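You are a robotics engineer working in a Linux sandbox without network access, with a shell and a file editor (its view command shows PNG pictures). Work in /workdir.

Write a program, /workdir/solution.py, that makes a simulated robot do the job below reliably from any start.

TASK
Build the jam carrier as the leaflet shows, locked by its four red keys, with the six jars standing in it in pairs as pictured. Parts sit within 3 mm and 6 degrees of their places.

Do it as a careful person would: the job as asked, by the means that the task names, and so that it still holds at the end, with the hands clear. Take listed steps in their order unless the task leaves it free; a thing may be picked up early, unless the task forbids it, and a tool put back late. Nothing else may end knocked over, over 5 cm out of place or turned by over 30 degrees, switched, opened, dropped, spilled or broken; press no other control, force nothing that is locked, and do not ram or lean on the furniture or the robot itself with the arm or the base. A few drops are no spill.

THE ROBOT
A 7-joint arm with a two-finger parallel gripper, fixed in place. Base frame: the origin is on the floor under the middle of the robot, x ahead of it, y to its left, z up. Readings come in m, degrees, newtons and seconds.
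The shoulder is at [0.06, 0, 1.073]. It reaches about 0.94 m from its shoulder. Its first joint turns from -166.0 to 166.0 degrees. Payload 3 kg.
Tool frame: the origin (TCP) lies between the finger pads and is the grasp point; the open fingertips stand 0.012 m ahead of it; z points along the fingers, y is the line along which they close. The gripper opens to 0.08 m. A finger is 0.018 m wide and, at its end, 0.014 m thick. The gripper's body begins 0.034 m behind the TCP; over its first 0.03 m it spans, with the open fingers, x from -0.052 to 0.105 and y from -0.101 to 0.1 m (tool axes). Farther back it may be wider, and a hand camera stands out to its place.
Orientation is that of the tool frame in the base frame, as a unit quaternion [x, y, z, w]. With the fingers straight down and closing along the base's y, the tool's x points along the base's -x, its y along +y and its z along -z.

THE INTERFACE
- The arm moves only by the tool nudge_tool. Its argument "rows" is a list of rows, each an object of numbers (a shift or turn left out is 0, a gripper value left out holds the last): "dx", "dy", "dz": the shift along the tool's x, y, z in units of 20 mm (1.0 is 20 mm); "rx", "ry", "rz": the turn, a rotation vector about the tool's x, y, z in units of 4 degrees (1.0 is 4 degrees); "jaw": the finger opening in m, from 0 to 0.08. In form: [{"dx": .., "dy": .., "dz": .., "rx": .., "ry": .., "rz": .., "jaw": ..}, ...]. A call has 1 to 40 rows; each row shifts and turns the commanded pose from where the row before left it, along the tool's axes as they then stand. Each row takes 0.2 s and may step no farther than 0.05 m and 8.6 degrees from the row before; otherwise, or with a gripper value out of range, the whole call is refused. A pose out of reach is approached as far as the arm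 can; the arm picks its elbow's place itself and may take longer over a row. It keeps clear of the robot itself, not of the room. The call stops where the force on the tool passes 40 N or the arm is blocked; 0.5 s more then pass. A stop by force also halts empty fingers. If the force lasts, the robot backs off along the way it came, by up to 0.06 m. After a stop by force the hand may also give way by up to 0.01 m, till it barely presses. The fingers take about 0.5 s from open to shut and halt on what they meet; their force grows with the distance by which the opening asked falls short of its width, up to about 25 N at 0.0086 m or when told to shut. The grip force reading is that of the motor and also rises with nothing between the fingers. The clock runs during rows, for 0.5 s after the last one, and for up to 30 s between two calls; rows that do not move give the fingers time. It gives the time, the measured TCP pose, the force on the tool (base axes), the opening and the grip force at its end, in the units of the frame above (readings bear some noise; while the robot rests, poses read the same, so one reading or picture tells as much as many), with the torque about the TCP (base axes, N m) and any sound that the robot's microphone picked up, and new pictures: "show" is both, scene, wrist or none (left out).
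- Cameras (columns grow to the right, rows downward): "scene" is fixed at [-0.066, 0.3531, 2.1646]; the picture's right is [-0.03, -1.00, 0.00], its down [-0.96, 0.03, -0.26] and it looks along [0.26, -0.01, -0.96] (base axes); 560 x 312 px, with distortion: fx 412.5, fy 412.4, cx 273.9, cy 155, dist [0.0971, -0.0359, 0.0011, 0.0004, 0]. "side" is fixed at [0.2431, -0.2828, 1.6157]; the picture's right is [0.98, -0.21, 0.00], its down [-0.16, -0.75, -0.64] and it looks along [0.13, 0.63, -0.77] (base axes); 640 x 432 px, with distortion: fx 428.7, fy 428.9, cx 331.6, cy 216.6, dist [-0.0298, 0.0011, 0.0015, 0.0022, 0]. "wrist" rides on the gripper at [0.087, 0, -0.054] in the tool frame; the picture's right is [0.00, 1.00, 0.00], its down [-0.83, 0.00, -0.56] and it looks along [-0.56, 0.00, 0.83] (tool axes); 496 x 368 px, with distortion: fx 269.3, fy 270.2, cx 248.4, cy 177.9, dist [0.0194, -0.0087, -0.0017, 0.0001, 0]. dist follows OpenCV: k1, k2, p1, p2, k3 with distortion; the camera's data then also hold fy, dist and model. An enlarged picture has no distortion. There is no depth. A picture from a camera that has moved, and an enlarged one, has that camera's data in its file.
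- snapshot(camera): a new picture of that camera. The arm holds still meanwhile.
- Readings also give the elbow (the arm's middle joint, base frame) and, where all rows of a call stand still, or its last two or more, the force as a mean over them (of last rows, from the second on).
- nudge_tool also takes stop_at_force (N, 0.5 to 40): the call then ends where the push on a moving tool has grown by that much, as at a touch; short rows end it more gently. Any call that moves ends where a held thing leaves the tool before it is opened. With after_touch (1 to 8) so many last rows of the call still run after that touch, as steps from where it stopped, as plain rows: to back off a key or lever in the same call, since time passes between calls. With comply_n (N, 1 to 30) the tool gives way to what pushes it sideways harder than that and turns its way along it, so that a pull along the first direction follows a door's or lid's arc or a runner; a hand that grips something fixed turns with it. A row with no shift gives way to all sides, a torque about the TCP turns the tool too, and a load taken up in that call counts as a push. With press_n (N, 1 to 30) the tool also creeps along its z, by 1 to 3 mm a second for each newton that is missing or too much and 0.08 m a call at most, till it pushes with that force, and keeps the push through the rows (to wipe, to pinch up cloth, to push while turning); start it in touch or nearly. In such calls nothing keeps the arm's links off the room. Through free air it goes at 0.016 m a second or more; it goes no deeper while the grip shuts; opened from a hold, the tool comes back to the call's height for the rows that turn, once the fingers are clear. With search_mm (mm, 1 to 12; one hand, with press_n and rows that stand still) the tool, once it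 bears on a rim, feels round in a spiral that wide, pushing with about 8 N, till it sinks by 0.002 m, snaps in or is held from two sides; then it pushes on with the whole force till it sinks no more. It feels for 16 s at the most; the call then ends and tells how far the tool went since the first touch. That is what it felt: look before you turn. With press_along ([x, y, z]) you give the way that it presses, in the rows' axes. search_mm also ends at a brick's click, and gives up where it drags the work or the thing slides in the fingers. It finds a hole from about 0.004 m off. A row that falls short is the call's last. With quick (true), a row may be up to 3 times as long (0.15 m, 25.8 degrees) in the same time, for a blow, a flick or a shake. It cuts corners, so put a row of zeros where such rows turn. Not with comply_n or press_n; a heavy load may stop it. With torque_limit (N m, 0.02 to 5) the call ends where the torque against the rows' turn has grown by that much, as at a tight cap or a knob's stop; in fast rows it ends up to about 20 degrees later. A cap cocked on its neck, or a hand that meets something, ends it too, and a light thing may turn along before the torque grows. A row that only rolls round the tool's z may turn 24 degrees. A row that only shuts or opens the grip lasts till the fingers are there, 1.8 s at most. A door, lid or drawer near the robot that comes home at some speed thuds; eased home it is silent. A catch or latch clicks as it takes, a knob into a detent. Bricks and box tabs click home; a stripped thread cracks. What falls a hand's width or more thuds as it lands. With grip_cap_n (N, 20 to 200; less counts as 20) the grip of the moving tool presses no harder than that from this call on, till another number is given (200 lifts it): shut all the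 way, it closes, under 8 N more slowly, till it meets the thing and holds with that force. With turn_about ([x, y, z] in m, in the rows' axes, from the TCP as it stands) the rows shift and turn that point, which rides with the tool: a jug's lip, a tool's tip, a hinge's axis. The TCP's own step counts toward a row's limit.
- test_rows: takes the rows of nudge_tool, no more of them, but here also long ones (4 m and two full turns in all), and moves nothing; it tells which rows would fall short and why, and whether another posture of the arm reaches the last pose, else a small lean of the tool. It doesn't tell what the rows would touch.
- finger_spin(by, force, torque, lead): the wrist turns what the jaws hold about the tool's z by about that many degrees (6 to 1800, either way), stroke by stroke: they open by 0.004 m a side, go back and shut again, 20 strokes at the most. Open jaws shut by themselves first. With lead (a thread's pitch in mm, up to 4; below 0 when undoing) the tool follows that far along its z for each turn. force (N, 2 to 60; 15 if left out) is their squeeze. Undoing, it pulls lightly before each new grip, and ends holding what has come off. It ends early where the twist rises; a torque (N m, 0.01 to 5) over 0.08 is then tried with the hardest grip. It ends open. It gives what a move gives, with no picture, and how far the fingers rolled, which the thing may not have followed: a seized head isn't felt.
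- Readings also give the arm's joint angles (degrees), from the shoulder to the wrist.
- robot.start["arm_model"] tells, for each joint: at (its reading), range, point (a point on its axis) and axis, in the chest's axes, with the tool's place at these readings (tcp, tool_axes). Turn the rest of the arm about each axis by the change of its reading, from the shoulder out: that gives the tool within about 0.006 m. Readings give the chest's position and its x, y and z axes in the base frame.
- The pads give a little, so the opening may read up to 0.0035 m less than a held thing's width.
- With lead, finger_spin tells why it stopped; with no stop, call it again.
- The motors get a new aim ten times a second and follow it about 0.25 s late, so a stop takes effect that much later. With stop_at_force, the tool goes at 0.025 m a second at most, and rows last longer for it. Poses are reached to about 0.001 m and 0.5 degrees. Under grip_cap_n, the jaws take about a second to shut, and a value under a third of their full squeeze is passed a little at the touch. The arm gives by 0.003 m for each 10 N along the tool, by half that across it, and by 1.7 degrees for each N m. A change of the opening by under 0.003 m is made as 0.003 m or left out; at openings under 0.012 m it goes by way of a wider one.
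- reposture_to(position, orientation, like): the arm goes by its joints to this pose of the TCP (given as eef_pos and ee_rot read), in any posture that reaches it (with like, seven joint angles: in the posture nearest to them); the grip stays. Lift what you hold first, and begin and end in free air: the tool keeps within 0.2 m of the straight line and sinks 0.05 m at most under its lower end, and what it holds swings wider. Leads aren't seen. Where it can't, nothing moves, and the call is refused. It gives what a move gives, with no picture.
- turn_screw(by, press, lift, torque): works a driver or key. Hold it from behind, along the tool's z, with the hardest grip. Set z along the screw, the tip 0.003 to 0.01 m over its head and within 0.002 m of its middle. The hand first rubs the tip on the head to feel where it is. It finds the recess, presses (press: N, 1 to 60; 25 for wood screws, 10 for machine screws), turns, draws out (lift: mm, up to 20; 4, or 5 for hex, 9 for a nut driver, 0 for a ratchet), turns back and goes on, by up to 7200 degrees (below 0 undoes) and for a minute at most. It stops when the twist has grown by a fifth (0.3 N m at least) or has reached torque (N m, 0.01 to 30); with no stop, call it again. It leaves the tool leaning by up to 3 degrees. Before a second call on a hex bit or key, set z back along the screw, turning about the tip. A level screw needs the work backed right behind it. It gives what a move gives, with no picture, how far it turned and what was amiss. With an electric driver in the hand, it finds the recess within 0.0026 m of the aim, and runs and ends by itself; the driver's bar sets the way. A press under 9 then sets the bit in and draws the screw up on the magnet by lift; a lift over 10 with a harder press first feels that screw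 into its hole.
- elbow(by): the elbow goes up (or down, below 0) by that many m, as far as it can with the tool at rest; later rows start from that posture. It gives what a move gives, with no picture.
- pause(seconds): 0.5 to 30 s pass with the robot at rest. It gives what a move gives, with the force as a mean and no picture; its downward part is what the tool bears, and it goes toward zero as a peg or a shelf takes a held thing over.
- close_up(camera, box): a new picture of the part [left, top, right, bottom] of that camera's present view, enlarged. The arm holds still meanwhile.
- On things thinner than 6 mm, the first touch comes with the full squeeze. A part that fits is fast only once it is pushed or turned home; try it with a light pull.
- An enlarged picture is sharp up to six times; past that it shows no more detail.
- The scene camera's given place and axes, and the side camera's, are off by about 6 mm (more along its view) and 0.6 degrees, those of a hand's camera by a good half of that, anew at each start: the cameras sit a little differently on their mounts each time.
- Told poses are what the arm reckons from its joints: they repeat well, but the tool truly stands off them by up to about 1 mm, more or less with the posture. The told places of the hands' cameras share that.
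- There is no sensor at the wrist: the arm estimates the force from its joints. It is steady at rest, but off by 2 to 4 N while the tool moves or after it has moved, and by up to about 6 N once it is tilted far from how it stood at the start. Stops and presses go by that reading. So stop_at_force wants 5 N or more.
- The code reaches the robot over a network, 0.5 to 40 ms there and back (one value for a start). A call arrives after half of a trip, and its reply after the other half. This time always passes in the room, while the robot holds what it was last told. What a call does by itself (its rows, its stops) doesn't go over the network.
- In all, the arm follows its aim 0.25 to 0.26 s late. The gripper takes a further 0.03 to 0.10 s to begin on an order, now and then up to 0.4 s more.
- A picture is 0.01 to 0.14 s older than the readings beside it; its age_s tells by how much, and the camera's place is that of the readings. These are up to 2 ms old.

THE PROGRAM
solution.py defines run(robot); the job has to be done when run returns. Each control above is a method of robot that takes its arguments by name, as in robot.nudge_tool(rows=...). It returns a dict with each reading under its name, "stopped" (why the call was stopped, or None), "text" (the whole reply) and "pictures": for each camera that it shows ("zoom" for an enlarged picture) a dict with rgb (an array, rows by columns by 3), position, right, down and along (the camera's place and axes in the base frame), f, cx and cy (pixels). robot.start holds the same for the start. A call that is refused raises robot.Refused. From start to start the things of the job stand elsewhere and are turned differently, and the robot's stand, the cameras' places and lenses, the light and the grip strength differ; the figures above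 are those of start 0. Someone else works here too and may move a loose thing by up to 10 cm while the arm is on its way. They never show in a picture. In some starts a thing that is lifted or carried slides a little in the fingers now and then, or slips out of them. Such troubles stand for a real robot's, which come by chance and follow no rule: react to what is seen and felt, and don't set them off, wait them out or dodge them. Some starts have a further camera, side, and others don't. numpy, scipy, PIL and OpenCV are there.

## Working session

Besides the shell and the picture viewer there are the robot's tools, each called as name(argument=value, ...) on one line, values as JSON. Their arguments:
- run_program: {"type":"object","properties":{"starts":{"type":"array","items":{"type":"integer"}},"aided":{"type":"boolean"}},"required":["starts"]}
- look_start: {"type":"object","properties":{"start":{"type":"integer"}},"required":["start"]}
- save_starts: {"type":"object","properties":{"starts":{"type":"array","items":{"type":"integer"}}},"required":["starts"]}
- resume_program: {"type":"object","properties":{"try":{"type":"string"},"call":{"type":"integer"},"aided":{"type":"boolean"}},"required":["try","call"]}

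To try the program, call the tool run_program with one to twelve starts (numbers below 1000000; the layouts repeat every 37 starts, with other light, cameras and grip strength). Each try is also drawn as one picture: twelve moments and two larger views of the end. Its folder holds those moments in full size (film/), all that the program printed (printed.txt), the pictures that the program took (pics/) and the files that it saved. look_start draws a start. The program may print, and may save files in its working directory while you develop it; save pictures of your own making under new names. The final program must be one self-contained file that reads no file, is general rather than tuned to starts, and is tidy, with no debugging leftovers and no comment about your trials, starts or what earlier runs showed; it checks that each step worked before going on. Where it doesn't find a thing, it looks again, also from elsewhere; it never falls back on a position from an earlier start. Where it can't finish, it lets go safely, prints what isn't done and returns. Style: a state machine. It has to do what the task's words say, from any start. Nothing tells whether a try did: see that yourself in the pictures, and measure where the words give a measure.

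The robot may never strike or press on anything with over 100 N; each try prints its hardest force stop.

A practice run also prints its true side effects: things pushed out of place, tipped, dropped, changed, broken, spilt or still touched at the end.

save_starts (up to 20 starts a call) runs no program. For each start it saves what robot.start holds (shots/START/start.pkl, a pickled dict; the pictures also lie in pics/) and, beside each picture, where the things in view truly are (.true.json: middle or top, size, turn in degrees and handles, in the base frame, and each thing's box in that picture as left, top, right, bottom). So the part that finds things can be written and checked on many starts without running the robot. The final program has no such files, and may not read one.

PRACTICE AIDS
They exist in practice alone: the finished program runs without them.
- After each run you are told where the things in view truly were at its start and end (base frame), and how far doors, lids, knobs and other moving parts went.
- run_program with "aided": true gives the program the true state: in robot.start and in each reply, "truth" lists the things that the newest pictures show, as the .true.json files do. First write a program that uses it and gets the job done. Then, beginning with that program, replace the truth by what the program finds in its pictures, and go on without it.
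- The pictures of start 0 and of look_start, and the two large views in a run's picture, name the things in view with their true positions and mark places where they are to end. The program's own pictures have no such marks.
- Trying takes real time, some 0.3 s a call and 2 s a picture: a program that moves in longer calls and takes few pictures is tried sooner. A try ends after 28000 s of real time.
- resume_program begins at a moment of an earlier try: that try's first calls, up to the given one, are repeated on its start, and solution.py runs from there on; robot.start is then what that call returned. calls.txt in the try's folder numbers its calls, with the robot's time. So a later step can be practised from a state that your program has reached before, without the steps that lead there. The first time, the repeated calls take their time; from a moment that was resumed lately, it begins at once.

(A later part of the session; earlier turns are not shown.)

```bash
cd /workdir && ls runs | tr '\n' ' '; echo; for d in runs/01[0-9]_* runs/020*; do [ -f $d/log.txt ] && grep -n -B12 -E "left the tool|not in the fingers" $d/log.txt | grep -E "== |left the tool|not in the fingers|closed" | cut -c1-210 | sed "s|^|$d |" | tail -40; done | head -120
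```

```text
002_start0 003_start0 004_start0 005_start4 005_start5 005_start7 006_start4 007_start1 007_start11 007_start13 007_start16 007_start17 007_start19 007_start2 007_start3 007_start4 007_start5 007_start6 007_start8 008_start1 009_start3 009_start6 010_start3 010_start6 011_start3 011_start6 012_start3 012_start6 013_start6 014_start6 015_start1 015_start2 015_start3 015_start6 016_start1 016_start3 016_start6 017_start6 018_start0 018_start10 018_start11 018_start12 018_start2 018_start3 018_start5 018_start7 018_start8 018_start9 019_start0 019_start1 019_start12 019_start17 019_start4 019_start6 019_start9 020_start9 021_start12 021_start13 021_start17 021_start19 021_start2 021_start4 021_start5 
runs/016_start6 359-== recover quince jar call 420 t 564.9 q [58. 1. -3. 129. 0. 50. -46.]
runs/016_start6 361-== choose left 9 call 422 t 567.6 q [58. -1. -2. 127. -0. 55. -45.]
runs/016_start6 362-== locate quince jar call 422 t 567.6 q [58. -1. -2. 127. -0. 55. -45.]
runs/016_start6 365-== grip quince jar call 428 t 573.2 q [64. 24. -2. 120. 2. 36. -48.]
runs/016_start6 367-== lift quince jar call 430 t 576.4 q [63. 27. -2. 120. 2. 33. -48.]
runs/016_start6 368:STOP nudge_tool stopped in row 2: the held thing left the tool; the commanded pose is now the measured one | clock: 578.8 eef_pos: [0.3378, 0.5127, 0.9336] ee_rot: [0.811, -0.586, 0.001, 0.002] wrist_force:
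runs/016_start6 370:TROUBLE the hand did not get through: stopped in row 2: the held thing left the tool; the commanded pose is now the measured one call 432 pic 135
runs/017_start6 59-== release damson jar call 415 t 567.7 q [54. 26. 1. 122. -16. 28. -109.]
runs/017_start6 60-== verify damson jar call 419 t 571.0 q [52. 15. 4. 122. -13. 40. -113.]
runs/017_start6 64-== choose left 6 call 423 t 579.4 q [62. 10. -7. 113. -7. 66. -37.]
runs/017_start6 65-== locate tomato jar call 423 t 579.4 q [62. 10. -7. 113. -7. 66. -37.]
runs/017_start6 68-== grip tomato jar call 429 t 586.9 q [40. 25. -14. 123. -2. 34. -73.]
runs/017_start6 70-== lift tomato jar call 431 t 589.8 q [39. 28. -14. 123. -2. 32. -73.]
runs/017_start6 71:STOP nudge_tool stopped in row 2: the held thing left the tool; the commanded pose is now the measured one | clock: 592.5 eef_pos: [0.5731, 0.2296, 0.9117] ee_rot: [0.771, -0.634, 0.051, 0.043] wrist_force: 
runs/017_start6 73:TROUBLE the hand did not get through: stopped in row 2: the held thing left the tool; the commanded pose is now the measured one call 433 pic 140
runs/019_start12 302-== release quince jar call 390 t 523.2 cpu 53 mb 291 q [45. 51. 2. 76. -3. 53. -108.]
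runs/019_start12 303-== verify quince jar call 394 t 526.5 cpu 53 mb 291 q [44. 43. 4. 75. -3. 62. -107.]
runs/019_start12 307-== choose left 9 call 399 t 535.0 cpu 54 mb 291 q [52. 28. -11. 92. 6. 61. -48.]
runs/019_start12 308-== locate quince jar call 399 t 535.0 cpu 55 mb 291 q [52. 28. -11. 92. 6. 61. -48.]
runs/019_start12 311-== grip quince jar call 405 t 541.9 cpu 56 mb 291 q [27. 44. -17. 91. 5. 48. -81.]
runs/019_start12 313-== lift quince jar call 407 t 545.0 cpu 56 mb 291 q [26. 46. -16. 91. 5. 46. -81.]
runs/019_start12 314:STOP nudge_tool stopped in row 2: the held thing left the tool; the commanded pose is now the measured one | clock: 547.2 eef_pos: [0.7392, 0.1316, 0.9133] ee_rot: [0.716, -0.695, 0.05, 0.046] wrist_force: 
runs/019_start12 316:TROUBLE the hand did not get through: stopped in row 2: the held thing left the tool; the commanded pose is now the measured one call 409 pic 138
runs/019_start12 449-== choose left 4 call 585 t 774.1 cpu 78 mb 291 q [41. 17. 7. 108. -2. 56. -43.]
runs/019_start12 450-== locate bar call 585 t 774.1 cpu 78 mb 291 q [41. 17. 7. 108. -2. 56. -43.]
runs/019_start12 453-== grip bar call 593 t 782.6 cpu 78 mb 291 q [112. 41. -43. 127. 20. 30. 94.]
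runs/019_start12 455-== lift bar call 595 t 785.1 cpu 78 mb 291 q [110. 44. -40. 126. 22. 27. 94.]
runs/019_start12 456-== carry bar call 597 t 787.1 cpu 78 mb 291 q [121. 32. -54. 129. 14. 37. 96.]
runs/019_start12 460:STOP nudge_tool stopped in row 4: the held thing left the tool; the commanded pose is now the measured one | clock: 788.7 eef_pos: [0.31, 0.4641, 0.9843] ee_rot: [0.315, 0.936, -0.047, 0.148] wrist_force: [
runs/019_start12 463:TROUBLE the arm was stopped on its way: stopped in row 4: the held thing left the tool; the commanded pose is now the measured one call 599 pic 198
runs/019_start4 166-== release end call 202 t 313.2 cpu 82 mb 293 q [35. 38. 2. 90. -9. 64. -23.]
runs/019_start4 167-== verify end call 206 t 316.6 cpu 82 mb 293 q [34. 31. 3. 86. -8. 75. -25.]
runs/019_start4 171-== choose left 18 call 211 t 323.1 cpu 83 mb 293 q [28. 12. 2. 112. -0. 56. -45.]
runs/019_start4 172-== locate end call 211 t 323.1 cpu 91 mb 293 q [28. 12. 2. 112. -0. 56. -45.]
runs/019_start4 175-== grip end call 217 t 337.0 cpu 91 mb 293 q [55. 51. 16. 63. -14. 67. -64.]
runs/019_start4 177-== lift end call 219 t 339.6 cpu 91 mb 293 q [55. 53. 16. 64. -14. 64. -64.]
runs/019_start4 178:STOP nudge_tool stopped in row 4: the held thing left the tool; the commanded pose is now the measured one | clock: 340.8 eef_pos: [0.3891, 0.695, 0.9318] ee_rot: [0.923, -0.385, -0.003, -0.003] wrist_force
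runs/019_start4 180:TROUBLE the hand did not get through: stopped in row 4: the held thing left the tool; the commanded pose is now the measured one call 220 pic 74
runs/019_start4 370-== search side call 457 t 651.2 cpu 145 mb 293 q [27. 15. 13. 108. -4. 58. -42.]
runs/019_start4 373-== choose left 13 call 465 t 663.2 cpu 146 mb 293 q [8. 22. 7. 106. 4. 48. -52.]
runs/019_start4 374-== locate long divider call 465 t 663.2 cpu 146 mb 293 q [8. 22. 7. 106. 4. 48. -52.]
runs/019_start4 377-== grip long divider call 471 t 671.0 cpu 146 mb 293 q [57. 38. 25. 112. -25. 36. -32.]
runs/019_start4 379-== lift long divider call 473 t 673.7 cpu 146 mb 293 q [58. 41. 23. 110. -27. 34. -31.]
runs/019_start4 380-== carry long divider call 475 t 675.7 cpu 146 mb 293 q [54. 29. 29. 113. -20. 43. -35.]
runs/019_start4 382:STOP reposture_to the held thing left the tool; the commanded pose is now the measured one | clock: 678.4 eef_pos: [0.217, 0.5955, 0.9792] ee_rot: [0.819, -0.574, 0.0, 0.001] wrist_force: [5.1, -2.3, 0.3] f
runs/019_start4 383:TROUBLE the arm was stopped on its way: the held thing left the tool; the commanded pose is now the measured one call 478 pic 153
runs/019_start4 738-== choose left 2 call 893 t 1225.6 cpu 184 mb 293 q [54. 2. -18. 116. 1. 62. -46.]
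runs/019_start4 739-== locate key call 893 t 1225.6 cpu 184 mb 293 q [54. 2. -18. 116. 1. 62. -46.]
runs/019_start4 742-== grip key call 899 t 1231.1 cpu 185 mb 293 q [33. 40. -24. 108. 27. 36. -50.]
runs/019_start4 744-== lift key call 901 t 1233.5 cpu 185 mb 293 q [31. 44. -22. 107. 28. 34. -51.]
runs/019_start4 745-== carry key call 903 t 1235.8 cpu 185 mb 293 q [36. 32. -29. 109. 22. 43. -47.]
runs/019_start4 747:STOP reposture_to the held thing left the tool; the commanded pose is now the measured one | clock: 1237.0 eef_pos: [0.683, 0.1206, 0.8771] ee_rot: [-0.408, 0.913, 0.007, 0.008] wrist_force: [0.8, 3.2, -0.9
runs/019_start4 749:TROUBLE the arm was stopped on its way: the held thing left the tool; the commanded pose is now the measured one call 905 pic 290
runs/019_start4 818-== release key call 977 t 1331.3 cpu 192 mb 293 q [34. 54. -11. 85. 24. 36. -51.]
runs/019_start4 819-== verify key call 981 t 1334.6 cpu 192 mb 293 q [35. 43. -13. 88. 21. 44. -49.]
runs/019_start4 821-== choose left 2 call 981 t 1334.6 cpu 192 mb 293 q [35. 43. -13. 88. 21. 44. -49.]
runs/019_start4 822-== locate key call 981 t 1334.6 cpu 192 mb 293 q [35. 43. -13. 88. 21. 44. -49.]
runs/019_start4 825-== grip key call 990 t 1344.2 cpu 192 mb 293 q [-5. 65. 45. 75. -49. 59. -193.]
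runs/019_start4 827-== lift key call 992 t 1346.8 cpu 192 mb 293 q [-4. 68. 44. 73. -49. 58. -192.]
runs/019_start4 828-== carry key call 994 t 1349.1 cpu 192 mb 293 q [-8. 60. 50. 76. -46. 66. -193.]
runs/019_start4 830:STOP nudge_tool stopped in row 4: the held thing left the tool; the commanded pose is now the measured one | clock: 1350.6 eef_pos: [0.726, 0.3153, 0.9962] ee_rot: [0.868, 0.496, 0.0, -0.001] wrist_force: [
runs/019_start4 833:TROUBLE the arm was stopped on its way: stopped in row 4: the held thing left the tool; the commanded pose is now the measured one call 996 pic 317
```

```bash
cd /workdir && cat src/c_arm.py && cat exp/devtail.py
```

```text
# ---------------------------------------------------------------- the arm

DOWN = pose(np.diag([-1.0, 1.0, -1.0]))
CAMERA = shift(86.7, 0, -53.8) @ spin(Y, -34.2) @ spin(Z, 90)


class Trouble(Exception):
    """A step has not gone as it should; `lost` is a thing that has to be found again."""

    def __init__(self, message, lost=None):
        super().__init__(message)
        self.lost = lost


class Kinematics:
    def __init__(self, start):
        model = start['arm_model']
        chest = pose(np.array(start['chest axes']).T, np.array(start['chest position']) * 1000)
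        self.at, self.range = np.array(model['at']), np.array(model['range'])
        self.points = apply(chest, np.array(model['point']) * 1000)
        self.axes = unit(np.array(model['axis']) @ chest[:3, :3].T)
        self.tool = chest @ pose(Rotation.from_matrix(np.array(model['tool_axes']).T).as_matrix(), np.array(model['tcp']) * 1000)
        self.shoulder = self.points[0]

    def forward(self, q):
        """For rows of joint angles: the tool's poses, and the points and axes of the joints."""
        turns = Rotation.from_rotvec((np.radians(q - self.at)[..., None] * self.axes).reshape(-1, 3))
        links = np.tile(np.eye(4), (len(q), 7, 1, 1))
        links[..., :3, :3] = turns.as_matrix().reshape(len(q), 7, 3, 3)
        links[..., :3, 3] = self.points - (links[..., :3, :3] @ self.points[..., None])[..., 0]
        for k in range(1, 7):
            links[:, k] = links[:, k - 1] @ links[:, k]
        points = (links[..., :3, :3] @ self.points[..., None])[..., 0] + links[..., :3, 3]
        return links[:, 6] @ self.tool, points, (links[..., :3, :3] @ self.axes[..., None])[..., 0]

    def solve(self, poses):
        """Joint angles for some tool poses, and the degrees each has to spare (below 0: out of reach).

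        The elbow stays up unless a joint comes near its limit.
        """
        poses = np.array(poses)
        q, spare = self.settle(poses, self._guess(poses, 0.0))
        for swivel in (30.0, -30.0, 55.0, -55.0):
            tight = np.flatnonzero((spare < 12) & (q[:, 3] > 42))
            if len(tight):
                other, more = self.settle(poses[tight], self._guess(poses[tight], swivel))
                more -= abs(swivel) / 20
                better = more > spare[tight]
                q[tight[better]], spare[tight[better]] = other[better], more[better]
        return q, spare

    def _guess(self, poses, swivel):
        wrist = poses[:, :3, 3] - 200 * poses[:, :3, 2] - self.shoulder
        q = np.tile([0.0, 15, swivel, 110, 0, 55, 0], (len(poses), 1))
        q[:, 0] = heading(wrist.T) - swivel
        twist = self.forward(q)[0][:, :3, :3].transpose(0, 2, 1) @ poses[:, :3, :3]
        roll = np.degrees(np.arctan2(twist[:, 1, 0] - twist[:, 0, 1], twist[:, 0, 0] + twist[:, 1, 1]))
        q[:, 6] = roll * np.sign(self.axes[6] @ self.tool[:3, 2])
        return q

    def settle(self, poses, q):
        """Like solve, but from given joint angles and keeping the elbow's swivel."""
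        poses, q = np.array(poses), np.array(q, float)
        swivel, middle = q[:, 2].copy(), self.range[6].mean()
        for _ in range(24):
            tool, points, axes = self.forward(q)
            turn = Rotation.from_matrix(poses[:, :3, :3] @ tool[:, :3, :3].transpose(0, 2, 1)).as_rotvec()
            error = np.c_[(poses - tool)[:, :3, 3] / 300, turn, np.radians(swivel - q[:, 2])]
            J = np.concatenate([np.cross(axes, tool[:, None, :3, 3] - points) / 300, axes,
                                np.broadcast_to(np.eye(7)[2][:, None], (len(q), 7, 1))], 2)
            step = np.degrees(np.linalg.solve(J @ J.transpose(0, 2, 1) + 1e-3 * np.eye(7), J @ error[..., None])[..., 0])
            q += step * np.minimum(1, 25 / np.abs(step).max(1, keepdims=True).clip(1e-9))
            q[:, 3] = q[:, 3].clip(28, 179)
        q[:, 4], q[:, 6] = wrap(q[:, 4]), middle + wrap(q[:, 6] - middle)
        spare = np.minimum(q - self.range[:, 0], self.range[:, 1] - q).min(1)
        spare = np.minimum(spare, q[:, 3] - 30)
        return q, np.where(np.abs(error[:, :6]).max(1) < 0.003, spare, -99.0)


@functools.lru_cache
def hand_blocks(gap):
    """The hand as boxes: their frames in the tool's frame, and their half sizes."""
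    def block(x0, x1, y0, y1, z0, z1):
        return shift((x0 + x1) / 2, (y0 + y1) / 2, (z0 + z1) / 2), np.array([x1 - x0, y1 - y0, z1 - z0]) / 2

    blocks = [block(-21, 21, -102, 102, -50, -34), block(-30, 30, -102, 102, -102, -50),
              block(-52, -28, -19, 19, -87, -45), block(-45, 45, -45, 45, -240, -102), block(-35, 35, -95, 0, -175, -110),
              block(-12, 12, 0, 102, -118, -102), (CAMERA @ shift(0, 0, -6), np.array([14.0, 14.0, 16.0])),
              (shift(56, 0, -79) @ spin(Y, -22), np.array([38.0, 8.0, 8.0]))]
    for turn in (spin(Z, 0), spin(Z, 180)):
        for x, y0, y1, z0, z1 in ((9, 0, 14, -7, 12), (10.5, 6, 21, -16, -7), (10.5, 11, 27, -34, -16)):
            frame, half = block(-x, x, gap / 2 + y0, gap / 2 + y1, z0, z1)
            blocks.append((turn @ frame, half))
    return np.array([frame for frame, _ in blocks]), np.array([half for _, half in blocks])


def box_distance(points, half):
    d = np.abs(points) - half
    return np.linalg.norm(d.clip(0), axis=-1) + d.max(-1).clip(None, 0)


class Obstacles:
    """The table and the things on it, to be kept clear of."""
    FAR = 30.0

    def __init__(self, bodies, table):
        self.table = table
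        points = np.vstack([np.empty((0, 3))] + [apply(T, shape.cloud) for shape, T in bodies])
        self.points = points[points[:, 2] > table + 4].astype(np.float32)

    def clearance(self, tool, gap, load=None):
        """How near the hand, and a load given as shape and pose in the hand, comes to anything."""
        frames, halves = hand_blocks(round(gap))
        if load is not None:
            shape, within = load
            frames = np.vstack([frames, [within @ shift(*shape.middle)]])
            halves = np.vstack([halves, (shape.high - shape.low) / 2])
        frames = tool @ frames
        extents = (np.abs(frames[:, :3, :3]) @ halves[..., None])[..., 0]
        lows, highs = frames[:, :3, 3] - extents, frames[:, :3, 3] + extents
        least = min(self.FAR, lows[:, 2].min() - self.table)
        points = self._within(self.points, lows.min(0) - least, highs.max(0) + least) if least > 0 else []
        for frame, half, low, high in zip(frames, halves, lows, highs) if len(points) else ():
            near = self._within(points, low - max(least, 0), high + max(least, 0))
            if len(near):
                least = min(least, box_distance(apply(inv(frame), near), half).min())
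        return least

    def arm_clearance(self, joints):
        """How near the wrist and the forearm come to anything."""
        balls = np.linspace(joints[5], joints[3], 6)[:4]
        near = self._within(self.points, balls.min(0) - 100, balls.max(0) + 100)
        least = np.linalg.norm(near[::3, None] - balls, axis=2).min() if len(near) else np.inf
        return min(least, balls[:, 2].min() - self.table) - 70

    @staticmethod
    def _within(points, low, high):
        for k in (2, 0, 1):
            points = points[(points[:, k] > low[k]) & (points[:, k] < high[k])]
        return points


class Arm:
    """Moves the tool through poses and takes pictures."""

    def __init__(self, robot):
        self.robot = robot
        self.kinematics = Kinematics(robot.start)
        self.mount, self.grey = CAMERA, (0.0, 0.0)
        self._read(robot.start)
        self.aim, self.drift, self.jaw = self.tool, 0.5, self.gap

    def _read(self, reply):
        self.tool = pose(Rotation.from_quat(reply['ee_rot']).as_matrix(), np.array(reply['eef_pos']) * 1000)
        self.joints, self.gap = np.array(reply['joint angles']), reply['finger_gap'] * 1000
        self.force, self.stopped = np.array(reply['wrist_force']), reply['stopped']
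        return reply

    def _row(self, step):
        row = dict(zip(('dx', 'dy', 'dz', 'rx', 'ry', 'rz'), (six_of(step) / (20, 20, 20, 4, 4, 4)).tolist()))
        return dict(row, jaw=float(np.clip(self.jaw, 0, 80)) / 1000)

    def move(self, *poses, speed=200.0, feel=None, free=True):
        """Goes straight from pose to pose; tells whether it got to the end.

        With `feel` it stops at a push of so many newtons. `free` says that nothing should bear on the tool.
        """
        path = [self.aim]
        for goal in poses:
            start = path[-1]
            distance, angle = apart(start, goal)
            count = int(max(distance / speed, angle / min(38.0, 0.5 * speed + 3)) * 5) + 1
            path += [between(start, goal, (k + 1) / count) for k in range(count)]
        options = {} if feel is None else dict(stop_at_force=float(feel))
        for first in range(0, len(path) - 1, 40):
            part = path[first:first + 41]
            self._read(self.robot.nudge_tool(rows=[self._row(inv(a) @ b) for a, b in zip(part, part[1:])], **options))
            self.aim = part[-1]
            distance, angle = apart(self.aim, self.tool)
            if self.stopped or distance > 12 or angle > 5:
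                self.aim, self.drift = self.tool, 0.5
                return False
        if free and poses:
            trust = 1.0 if apart(self.aim, self.tool)[0] > 2.5 else self.drift ** 2 / (self.drift ** 2 + 0.3 ** 2)
            self.aim = between(self.aim, self.tool, trust)
            self.drift = 0.3 if trust == 1.0 else max(self.drift * np.sqrt(1 - trust), 0.13)
        return True

    def follow(self, ascent, sweep, descent):
        """Goes along a route. Its middle part is given by joint angles, which are kept to where the posture matters."""
        across = list(self.kinematics.forward(sweep[1:])[0])
        change = np.abs(sweep[-1] - sweep[0])
        if change[2] < 25 and np.abs(sweep[:, 4]).max() < 75:
            return self.move(*ascent, *across[-1::-2][::-1], *descent)
        stops = np.linspace(0, len(across), int(np.max(change / (35, 35, 40, 50, 80, 70, 130))) + 2).round().astype(int)
        if not self.move(*ascent):
            return False
        done = 0
        for stop in stops[1:]:
            if self._repose(across[stop - 1], sweep[stop]):
                done = stop
            if self.stopped:
                return False
        return self.move(*across[done:], *descent)

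    def _repose(self, T, joints):
        """Goes to a pose by the joints; tells whether the robot has taken that order."""
        try:
            self._read(self.robot.reposture_to(position=(T[:3, 3] / 1000).tolist(), like=joints.tolist(),
                                               orientation=Rotation.from_matrix(T[:3, :3]).as_quat().tolist()))
        except self.robot.Refused:
            return False
        self.aim, self.drift = self.tool, 0.5
        return True

    def open(self, gap):
        self.jaw = gap
        self._read(self.robot.nudge_tool(rows=[self._row(np.eye(4))]))

    def picture(self, points=None, most=5.0):
        """A picture from the hand camera, enlarged as far as it still shows these points."""
        whole = self.robot.start['pictures']['wrist']
        size = np.array(whole['rgb'].shape[1::-1])
        data = None
        if points is not None:
            seen = apply(inv(self.tool @ self.mount), points)
            pixels = np.clip(seen[:, :2] / seen[:, 2:].clip(1) * whole['f'] + (whole['cx'], whole['cy']), 0, size)
            share = max(np.max((np.ptp(pixels, axis=0) + 16) / size), 1 / most)
            if share < 0.8:
                corner = np.clip((pixels.min(0) + pixels.max(0) - share * size) / 2, 0, size - share * size)
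                window = np.r_[corner, corner + share * size].tolist()
                data = self.robot.close_up(camera='wrist', box=window)['pictures']['zoom']
        if data is None:
            data = self.robot.snapshot(camera='wrist')['pictures']['wrist']
        return Picture(data, self.tool, self.mount, fingers(self.tool, self.gap), self.grey)


# ================================================================ development only
import resource, pickle, base64, sys, time, traceback, zlib
from PIL import Image as _Image
np.set_printoptions(precision=1, suppress=True, linewidth=220)
_LOG = []
_D = dict(calls=0, pics=0, last=None, clock=0)
def log(*a):
    with open('log.txt', 'a') as f: f.write(' '.join(' '.join(str(x) for x in a).split(' ') if a[0] == 'PRINT' else ' '.join(str(x) for x in a).split()).replace('[ ', '[').replace(' ]', ']') + '\n')
_print = print
def print(*a):
    log('PRINT', *a); _print(*a)
class _Robot:
    def __init__(s, r): s.r = r; s.start = r.start; s.Refused = r.Refused
    def __getattr__(s, n):
        f = getattr(s.r, n)
        def g(**k):
            _D['calls'] += 1
            try: r = f(**k)
            except s.Refused as e: log('   REFUSED', n, str(e)[:300], k.get('like')); raise
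            r = r; _D['last'] = r; _D['clock'] = r.get('clock') or _D['clock']
            if r.get('stopped'): log('   STOP', n, r['stopped'], '|', r['text'][:300].replace('\n', ' '))
            snd = [l for l in r['text'].split('\n') if 'sound' in l.lower() or 'hear' in l.lower()]
            if snd: log('   SOUND', snd)
            return r
        return g
_NAMES = {id(v): k for k, v in list(globals().items()) if isinstance(v, Shape)}
_pic = Arm.picture
def _picture(self, *a, **k):
    p = _pic(self, *a, **k); _D['pics'] += 1; p.n = _D['pics']; p.drawn = []
    pickle.dump(dict(rgb=p.rgb.clip(0, 255).round().astype(np.uint8), f=p.f, c=p.c, tool=p.tool, camera=p.camera, gap=self.gap, grey=self.grey, truth=_D['last'].get('truth')), open('p%03d.pkl' % p.n, 'wb'))
    return p
Arm.picture = _picture
_fit = Fit.__init__
def _fit_init(self, shape, guess, pictures, slack, *a, **k):
    _fit(self, shape, guess, pictures, slack, *a, **k)
    who = sys._getframe(1).f_code.co_name
    if who not in ('best', 'calibrate'):
        log('   fit', who, _NAMES.get(id(shape), 'group'), [getattr(p, 'n', 0) for p in pictures], 'six', self.six, 'sup %.2f n %d' % (self.support, self.seen))
        with open('fits.pkl', 'ab') as f:
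            pickle.dump(dict(who=who, shape=_NAMES.get(id(shape)) or [(_NAMES[id(s)], T) for s, T in shape.bodies], guess=guess, pose=self.pose, slack=slack, frame=self.frame, colour=self.colour,
                             pics=[getattr(p, 'n', 0) for p in pictures], others=[(_NAMES[id(s)], T) for s, T in self.others]), f)
Fit.__init__ = _fit_init
_mv = Arm.move
def _move(self, *poses, **k):
    ok = _mv(self, *poses, **k)
    if poses and (not ok or not k.get('free', True) or k.get('feel')):
        d = (self.tool[:3, 3] - poses[-1][:3, 3]); job = _D['job']
        R = job.world.floor.pose[:3, :3] if job.world.floor else np.eye(3)
        extra = ''
        if job.held is not None and job.move.step: extra = 'part-seat %s' % six_of(shift(*-job.move.seat[:3,3]) @ job.in_carrier() @ inv(pose(job.move.seat[:3,:3])))
        log('   move', sys._getframe(1).f_code.co_name, ok, 'err', d @ R, 'ang %.2f' % apart(self.tool, poses[-1])[1], 'F', self.force @ R, 'gap %.1f' % self.gap, extra)
    return ok
Arm.move = _move
_open = Arm.open
def _open2(self, gap):
    _open(self, gap)
    if gap == 0: log('   closed %.1f' % self.gap, 'F', self.force)
Arm.open = _open2
_sb = Job.see_bar
def _sb2(self, pictures):
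    ok = _sb(self, pictures); b = self.world.bar
    log('   RESULT bar', ok, None if b.seat is None else apply(b.seat, BAR.middle)); return ok
Job.see_bar = _sb2
_seated = Job.seated
def _seated2(self, thing, seat, fit, within):
    ok = _seated(self, thing, seat, fit, within)
    M = shift(*apply(seat, thing.shape.middle))
    log('   RESULT', thing.kind.name, ok, six_of(inv(M) @ inv(self.world.floor.pose) @ fit.pose @ inv(seat) @ M), 'sup %.2f n %d' % (fit.support, fit.seen))
    return ok
Job.seated = _seated2
_tinit = Trouble.__init__
def _tinit2(self, m, lost=None): _tinit(self, m, lost); log('   TROUBLE', m[:150], 'call', _D['calls'], 'pic', _D['pics'])
Trouble.__init__ = _tinit2
_expect = Job.expect
def _expect2(self, T, within, points=None):
    P = self.move.thing.shape.corners if points is None else points
    log('   expect %.1f of %.1f' % (np.linalg.norm(apply(self.in_carrier(), P) - apply(T, P), axis=1).max(), within), six_of(shift(*-T[:3,3]) @ self.in_carrier() @ inv(pose(T[:3,:3])))); return _expect(self, T, within, points)
_rec = recognise
def recognise(kind, pictures, known, middle, radius, fallen=False):
    T = _rec(kind, pictures, known, middle, radius, fallen)
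    if fallen:
        log('   FOUND', kind.name, [p.n for p in pictures], None if T is None else (apply(T, kind.shape.middle), 'up', T[2, :3].round(2)))
        with open('recs.pkl', 'ab') as f: pickle.dump(dict(kind=kind.name, pics=[p.n for p in pictures], known=[(_NAMES[id(s)], P, c) for s, P, c in known], middle=middle, radius=radius, T=T), f)
    return T
Job.expect = _expect2
def _dump(job):
    kinds = {v.name: v for v in list(globals().values()) + JARS if isinstance(v, Kind)}
    w = job.world
    return dict(v2=1, table=w.table, outline=w.outline, things=[(t.kind.name, t.pose, t.seat) for t in w.things], mount=job.arm.mount, grey=job.arm.grey, aim=job.arm.aim, jaw=job.arm.jaw,
                left=[job._all.index(s) for s in job.steps], may_drag=job.may_drag, calls=_D['calls'], pics=_D['pics'], start={k: v for k, v in _D['start'].items() if k in ('arm_model', 'chest axes', 'chest position')},
                cams={n: {k: (v if k != 'rgb' else v.shape) for k, v in c.items()} for n, c in _D['start']['pictures'].items()})
def _load(robot, d):
    kinds = {v.name: v for v in list(globals().values()) + JARS if isinstance(v, Kind)}
    robot.start = dict(robot.start, **d['start'])
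    robot.start['pictures'] = {n: dict(c, rgb=np.zeros(c['rgb'], np.uint8)) for n, c in d['cams'].items()}
    job = Job(robot); w = job.world; w.table, w.outline = d['table'], d['outline']
    for n, T, seat in d['things']:
        t = Thing(kinds[n], T); t.seat = seat; w.things.append(t)
    w.floor = w.of(CARRIER_FLOOR)[0]
    job.arm.mount, job.arm.grey, job.arm.aim, job.arm.jaw, job.may_drag = d['mount'], d['grey'], d['aim'], d['jaw'], d['may_drag']
    job._all = list(job.steps); job.steps = [job._all[k] for k in (d['left'] if 'v2' in d else [k - 2 * (k > 16) for k in d['left'] if k not in (15, 16)])]
    _D['calls'], _D['pics'] = d['calls'], d['pics']
    return job
def _wrap(name):
    f = getattr(Job, name)
    def g(self):
        if name == 'choose':
            pickle.dump(_dump(self), open('state_%04d.pkl' % _D['calls'], 'wb'))
            if STOP_LEFT is not None and len(self.steps) <= STOP_LEFT: log('dev stop'); return None
        t = time.process_time(); m = self.move
        log('==', name, (m.thing.kind.name if m and name != 'choose' else 'left %d' % len(self.steps)), 'call', _D['calls'], 't', _D['clock'], 'cpu %.0f' % t, 'mb', resource.getrusage(0).ru_maxrss >> 10, 'q', self.arm.joints.round())
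        return f(self)
    g.__name__ = name
    setattr(Job, name, g)
for _n in STATES:
    if hasattr(Job, _n): _wrap(_n)
def run(robot):
    robot = _Robot(robot)
    try:
        if RESUME:
            job = _load(robot, pickle.loads(zlib.decompress(base64.b64decode(RESUME)))); first = job.choose
        else:
            job = Job(robot); job._all = list(job.steps); first = job.survey
        _D['job'] = job; _D['start'] = robot.start
        job.run(first)
    except Exception:
        print(traceback.format_exc()[-1200:])
    pickle.dump(_dump(job), open('state_end.pkl', 'wb'))
    _print('steps left', len(job.steps), 'troubles', open('log.txt').read().count('TROUBLE'))
```

```bash
cd /workdir && awk '/INJECT/{f=1} f' runs/021_start17/log.txt | cut -c1-190 | head -110
```

```text
INJECT end lowest 131 in carrier [-185.7 24.8 217.3] gap 0.0
TROUBLE let go on purpose call 88 pic 32
== recover end call 88 t 144.1 cpu 37 mb 290 q [53. 23. 14. 103. -10. 30. -4.]
move back_off True err [-0.2 -0.3 0.2] ang 0.00 F [-0.7 -0. -1.6] gap 15.0
== search end call 91 t 147.3 cpu 37 mb 290 q [52. 20. 15. 103. -8. 33. -5.]
fit measure END [33, 34] six [-0.9 0.7 -1.7 -0.3 -0.4 -0.6] sup 0.11 n 208
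fit measure END [33, 34] six [-1.6 2.5 -0.2 -2.4 -2. -0.3] sup 0.10 n 218
fit measure END [33, 34] six [2.5 -7.9 -4.2 -1. -1.5 3.4] sup 0.10 n 210
FOUND end [33, 34] (array([449.9, 647.3, 767.9]), 'up', array([-0.1, 1. , 0.2]))
FOUND end [35, 36] (array([449.9, 647.4, 768.4]), 'up', array([0.1, -1. , 0.2]))
== choose left 17 call 100 t 164.2 cpu 43 mb 290 q [36. 22. 16. 105. 0. 49. -49.]
== locate end call 100 t 164.2 cpu 44 mb 290 q [36. 22. 16. 105. 0. 49. -49.]
fit sight END [38] six [-0.3 0.4 0.4 0.2 -0.1 -0.] sup 0.87 n 417
fit sight END [38, 39] six [0. -0. -0.1 0.2 -0. 0.] sup 0.85 n 861
== grip end call 106 t 175.5 cpu 45 mb 290 q [41. 60. 7. 69. 42. 64. 68.]
move grip True err [0.8 0.3 0.5] ang 0.17 F [0.6 -2.1 1.3] gap 75.8
closed 0.0 F [-0.5 -2.6 0.4]
TROUBLE the fingers have not got the end call 108 pic 39
== recover end call 108 t 178.1 cpu 45 mb 290 q [41. 63. 7. 67. 42. 63. 68.]
move back_off True err [0.7 -1. -0.6] ang 0.00 F [-0.2 0.2 -1.4] gap 75.8
== search end call 111 t 182.0 cpu 45 mb 290 q [40. 52. 7. 72. 41. 67. 72.]
FOUND end [40, 41] (array([415.2, 689.6, 745.3]), 'up', array([-0., 1., -0.]))
FOUND end [42, 43] (array([413.7, 687.3, 758.5]), 'up', array([0. , 1. , 0.2]))
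== choose left 17 call 119 t 194.3 cpu 48 mb 290 q [40. 27. 16. 101. -2. 48. -48.]
== locate end call 119 t 194.3 cpu 49 mb 290 q [40. 27. 16. 101. -2. 48. -48.]
fit sight END [45] six [-0.1 -0. 0.3 0.4 -0. 0.] sup 0.86 n 416
fit sight END [45, 46] six [-0.1 -0. 0.4 0.2 0.1 -0.] sup 0.84 n 805
== grip end call 125 t 204.5 cpu 49 mb 290 q [51. 54. 3. 77. 37. 49. 75.]
move grip True err [0.5 -0.2 0.1] ang 0.18 F [0.8 0.1 0.7] gap 67.8
closed 0.0 F [0.3 -0.6 0.5]
TROUBLE the fingers have not got the end call 127 pic 46
== recover end call 127 t 207.2 cpu 49 mb 290 q [50. 57. 3. 76. 38. 48. 74.]
move back_off True err [-0. -0. -0.3] ang 0.16 F [-0.2 0.1 -0.5] gap 67.8
== search end call 130 t 211.1 cpu 49 mb 290 q [50. 46. 2. 80. 36. 54. 79.]
FOUND end [47, 48] (array([399.5, 698.6, 756.4]), 'up', array([0. , 1. , 0.1]))
FOUND end [49, 50] (array([398.6, 697.9, 757.8]), 'up', array([-0. , 1. , 0.1]))
== choose left 17 call 139 t 224.5 cpu 53 mb 290 q [43. 26. 14. 100. -0. 49. -48.]
== locate end call 139 t 224.5 cpu 54 mb 290 q [43. 26. 14. 100. -0. 49. -48.]
fit sight END [52] six [-1.1 0.4 -0.1 0.3 0.2 -0.2] sup 0.86 n 404
fit sight END [52, 53] six [0.2 -0.1 0. 0.1 0. -0.] sup 0.84 n 784
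== grip end call 145 t 234.8 cpu 55 mb 290 q [52. 57. 2. 73. 37. 52. 74.]
move grip True err [0.3 0. -0.2] ang 0.38 F [0.3 0.4 -0.1] gap 67.8
closed 0.0 F [-0.1 -0.3 0.1]
TROUBLE the fingers have not got the end call 147 pic 53
== recover end call 147 t 237.8 cpu 55 mb 290 q [52. 59. 2. 72. 38. 50. 73.]
move back_off True err [-0.1 0. -0.3] ang 0.16 F [-0.3 0.3 -0.5] gap 67.8
== search end call 150 t 241.7 cpu 55 mb 290 q [52. 49. 2. 76. 36. 56. 77.]
FOUND end [54, 55] (array([399.6, 698.7, 744.9]), 'up', array([0., 1., -0.]))
FOUND end [56, 57] (array([399.4, 699.5, 745.]), 'up', array([0., 1., -0.]))
== choose left 17 call 159 t 255.1 cpu 57 mb 290 q [43. 27. 14. 101. -0. 48. -49.]
== locate end call 159 t 255.1 cpu 60 mb 290 q [43. 27. 14. 101. -0. 48. -49.]
fit sight END [59] six [7.7 -2. 0.1 -0.3 0.1 -4.8] sup 0.71 n 235
fit sight END [59, 60] six [0.1 -0.1 0.2 -0. -0.1 0.] sup 0.72 n 501
== grip end call 165 t 265.5 cpu 60 mb 290 q [66. 61. 17. 58. -46. 36. -130.]
move grip True err [-0.4 0.5 -0.2] ang 0.10 F [-0. 1.6 -1.3] gap 75.8
closed 56.6 F [0.8 -1.3 11.5]
== lift end call 167 t 268.4 cpu 60 mb 290 q [66. 63. 16. 57. -46. 34. -130.]
== carry end call 169 t 270.6 cpu 60 mb 290 q [65. 55. 20. 58. -43. 42. -134.]
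fit see_held END [61] six [-2.1 -0.1 4.1 -0.1 0.6 0.] sup 0.72 n 310
== bring end call 170 t 270.6 cpu 60 mb 290 q [65. 55. 20. 58. -43. 42. -134.]
STOP nudge_tool stopped in row 11: the held thing left the tool; the commanded pose is now the measured one | clock: 273.4 eef_pos: [0.3493, 0.6903, 0.9733] ee_rot: [0.98, -0.137, 0.143, -0.
move follow False err [-119. 250.1 -24.9] ang 106.38 F [-3.4 0.8 -0.1] gap 0.0
TROUBLE the arm was stopped on its way: stopped in row 11: the held thing left the tool; the commanded pose is now the measured one call 171 pic 61
== recover end call 171 t 273.4 cpu 60 mb 290 q [61. 40. 13. 77. -28. 62. -80.]
move back_off True err [0.2 0.1 0.9] ang 0.00 F [-1.4 -1.1 -0.1] gap 66.8
== search end call 174 t 276.7 cpu 60 mb 290 q [61. 38. 14. 76. -27. 65. -82.]
FOUND end [62] None
FOUND end [62, 63, 64, 65, 66, 67] None
TROUBLE the end is not to be found call 187 pic 67
== recover end call 187 t 296.8 cpu 70 mb 290 q [31. -8. -25. 111. -3. 91. 3.]
move back_off True err [0.1 -0.1 0.2] ang 0.21 F [-1.7 0.6 -1.5] gap 79.7
== search end call 189 t 306.3 cpu 70 mb 290 q [31. -7. -25. 106. -3. 95. 2.]
FOUND end [68, 69] None
FOUND end [68, 69, 70, 71, 72, 73, 74] None
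TROUBLE the end is not to be found call 203 pic 74
== recover end call 203 t 328.0 cpu 80 mb 290 q [21. -8. -16. 111. -2. 91. 2.]
move back_off True err [0.3 0.2 -0.] ang 0.16 F [-1. 1.1 -1.1] gap 79.7
== search end call 205 t 337.0 cpu 80 mb 290 q [21. -7. -16. 106. -2. 95. 2.]
FOUND end [75, 76] None
FOUND end [75, 76, 77, 78, 79, 80, 81] None
TROUBLE the end is not to be found call 219 pic 81
== recover end call 219 t 359.3 cpu 91 mb 290 q [32. -8. -26. 111. -3. 90. 3.]
move back_off True err [-0. -0.6 1.1] ang 0.11 F [0.5 -0.9 0.1] gap 79.7
== search end call 221 t 369.0 cpu 91 mb 290 q [32. -8. -25. 106. -3. 95. 3.]
FOUND end [82] (array([392. , 688. , 763.4]), 'up', array([0.2, 1. , -0.1]))
FOUND end [83, 84] None
== choose left 17 call 229 t 381.5 cpu 96 mb 290 q [46. 24. 11. 103. 2. 49. -50.]
== give_up end call 229 t 381.5 cpu 96 mb 290 q [46. 24. 11. 103. 2. 49. -50.]
move back_off True err [0.1 -0.3 0.1] ang 0.19 F [-1.1 -0.4 -0.8] gap 79.7
PRINT Stopped because the end is not to be found. Not done: end, end, key, key, side, side, long divider, short divider, short divider, quince jar, quince jar, damson jar, damson jar, tomato
```

```bash
cd /workdir && cat tools/show.py | head -50; sed -n 1,140p src/a_geometry.py
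```

```text
"""show.py RUNDIR n1 n2 ... : pictures with the last fits drawn (cyan) ; suffix r = raw"""
import sys; sys.path.insert(0,'/workdir/tools')
from dev import *
def getpic(d,n):
    r=load(f'{d}/p{n:03d}.pkl'); p=Picture(dict(rgb=r['rgb'],f=r['f'][0],fy=r['f'][1],cx=r['c'][0],cy=r['c'][1]),r['tool'],inv(r['tool'])@r['camera'],fingers(r['tool'],r['gap']),r['grey'])
    p.rgb=r['rgb'].astype(np.float32); p.truth=r.get('truth'); p.gap=r['gap']; return p
def getfits(d):
    out=[]; f=open(f'{d}/fits.pkl','rb')
    while True:
        try: x=pickle.load(f)
        except EOFError: return out
        x['shape']=getattr(core,x['shape']) if isinstance(x['shape'],str) else Group([(getattr(core,n),T) for n,T in x['shape']])
        x['others']=[(getattr(core,n),T) for n,T in x['others']]; out.append(x)
if __name__=='__main__':
    ims=[];labs=[]; cols=3; sc=1
    for a in sys.argv[1:]:
        if a.startswith('runs'): d=a; F=getfits(d) if os.path.exists(d+'/fits.pkl') else []; continue
        if a.startswith('c'): cols=int(a[1:]); continue
        if a.startswith('x'): sc=float(a[1:]); continue
        n=int(a.rstrip('r')); p=getpic(d,n); im=cv2.resize(p.rgb.astype(np.uint8),None,fx=sc,fy=sc,interpolation=cv2.INTER_CUBIC)
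        for x in F if not a.endswith('r') else ():
            if n in x['pics'] and (n==x['pics'][-1] or x['who'] in('measure','see_carrier','check')):
                e=Edges(p,x['shape'],x['pose'],x['others'],spacing=5.0)
                for q in e.pixels: cv2.circle(im,tuple(((q+0.5)*sc*16-8).astype(int)),11,(0,255,255) if x['who']=='see_carrier' else (255,0,255) if x['colour']!='red' else (255,255,0),-1,cv2.LINE_AA,4)
        ims.append(im[::-1,::-1].copy()); labs.append(f'{d[5:]} {n}')
    mont(ims,'/workdir/pics/m.png',min(cols,len(ims)),labels=labs)
"""Builds the jam carrier. Lengths are in mm, angles in degrees, poses are 4 x 4 matrices."""
import collections
import copy
import functools
import itertools

import cv2
import numpy as np
from scipy.spatial import ConvexHull, cKDTree
from scipy.spatial.transform import Rotation

X, Y, Z = np.eye(3)


# ---------------------------------------------------------------- poses

def pose(rotation=None, position=(0, 0, 0)):
    T = np.eye(4)
    if rotation is not None:
        T[:3, :3] = rotation
    T[:3, 3] = position
    return T


def shift(x=0.0, y=0.0, z=0.0):
    return pose(None, (x, y, z))


def spin(axis, angle):
    return pose(Rotation.from_rotvec(np.radians(angle) * np.asarray(axis, float)).as_matrix())


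def inv(T):
    return pose(T[:3, :3].T, -T[:3, :3].T @ T[:3, 3])


def apply(T, points):
    return np.asarray(points, float) @ T[:3, :3].T + T[:3, 3]


def motion(six):
    """The pose of a shift and a rotation vector, or the poses of rows of them."""
    T = np.tile(np.eye(4), np.shape(six)[:-1] + (1, 1))
    T[..., :3, :3], T[..., :3, 3] = Rotation.from_rotvec(np.radians(six[..., 3:])).as_matrix(), six[..., :3]
    return T


def six_of(T):
    return np.r_[T[:3, 3], np.degrees(Rotation.from_matrix(T[:3, :3]).as_rotvec())]


def apart(A, B):
    """The distance and the angle between two poses."""
    d = six_of(inv(A) @ B)
    return np.linalg.norm(d[:3]), np.linalg.norm(d[3:])


def between(A, B, share):
    return A @ motion(six_of(inv(A) @ B) * share)


def shifted(T, vector):
    return pose(T[:3, :3], T[:3, 3] + vector)


def unit(v):
    return v / np.maximum(np.linalg.norm(v, axis=-1, keepdims=True), 1e-9)


def heading(v):
    return np.degrees(np.arctan2(v[1], v[0]))


def level(angle):
    return np.array([np.cos(np.radians(angle)), np.sin(np.radians(angle)), 0.0])


def wrap(angle, period=360.0):
    return (angle + period / 2) % period - period / 2


# ---------------------------------------------------------------- shapes

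class Prism:
    """An outline with holes, drawn in two of the axes and pushed out along the third."""

    def __init__(self, axes, span, outline, *holes, round_=False):
        self.axes = ['xyz'.index(a) for a in axes]
        self.low, self.high = span
        self.round = round_
        loops = [self._wound(outline, 1)] + [self._wound(h, -1) for h in holes]
        self.a = np.vstack(loops)
        self.outer = slice(len(loops[0]))
        starts = np.cumsum([0] + [len(loop) for loop in loops])
        self.following = np.concatenate([np.roll(np.arange(a, b), -1) for a, b in zip(starts, starts[1:])])
        self.b = self.a[self.following]
        self.normal = unit((self.b - self.a)[:, ::-1] * (1, -1))
        self.normal_before = self.normal[np.argsort(self.following)]
        self.corners = np.vstack([self.lift(self.a, self.low), self.lift(self.a, self.high)])

    @staticmethod
    def _wound(loop, sense):
        p = np.array(loop, float)
        area = np.sum(p[:, 0] * np.roll(p[:, 1], -1) - p[:, 1] * np.roll(p[:, 0], -1))
        return p if area * sense > 0 else p[::-1]

    def lift(self, flat, height):
        out = np.empty((len(flat), 3))
        out[:, self.axes[:2]] = flat
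        out[:, self.axes[2]] = height
        return out

    def covers(self, flat):
        u, v = flat[:, :1], flat[:, 1:]
        (au, av), (bu, bv) = self.a.T, self.b.T
        spans = (av > v) != (bv > v)
        return (spans & (u < au + (v - av) * (bu - au) / np.where(bv == av, 1, bv - av))).sum(1) % 2 == 1

    def hides(self, points, eye):
        """For each point, whether its line to the eye passes through the prism."""
        p = points[:, self.axes]
        d = eye[self.axes] - p
        w = np.where(np.abs(d[:, 2]) < 1e-9, 1e-9, d[:, 2])
        ends = np.clip(np.sort(np.c_[self.low - p[:, 2], self.high - p[:, 2]] / w[:, None], 1), 0, 1)
        s, e = p[:, :2] + d[:, :2] * ends[:, :1], p[:, :2] + d[:, :2] * ends[:, 1:]
        near = (ends[:, 1] > ends[:, 0]) & (np.maximum(s, e) > self.a.min(0)).all(1) \
            & (np.minimum(s, e) < self.a.max(0)).all(1)
        s, e = s[near, None], e[near, None]

        def side(a, b, c):
            return (b[..., 0] - a[..., 0]) * (c[..., 1] - a[..., 1]) > (b[..., 1] - a[..., 1]) * (c[..., 0] - a[..., 0])

        cut = (side(s, e, self.a) != side(s, e, self.b)) & (side(self.a, self.b, s) != side(self.a, self.b, e))
        near[near] = cut.any(1) | self.covers(s[:, 0])
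        return near

    def edges(self):
        """Each edge as its ends, the normals of its two faces and whether it only shows in outline."""
        out = []
        walls, before = self.lift(self.normal, 0), self.lift(self.normal_before, 0)
```

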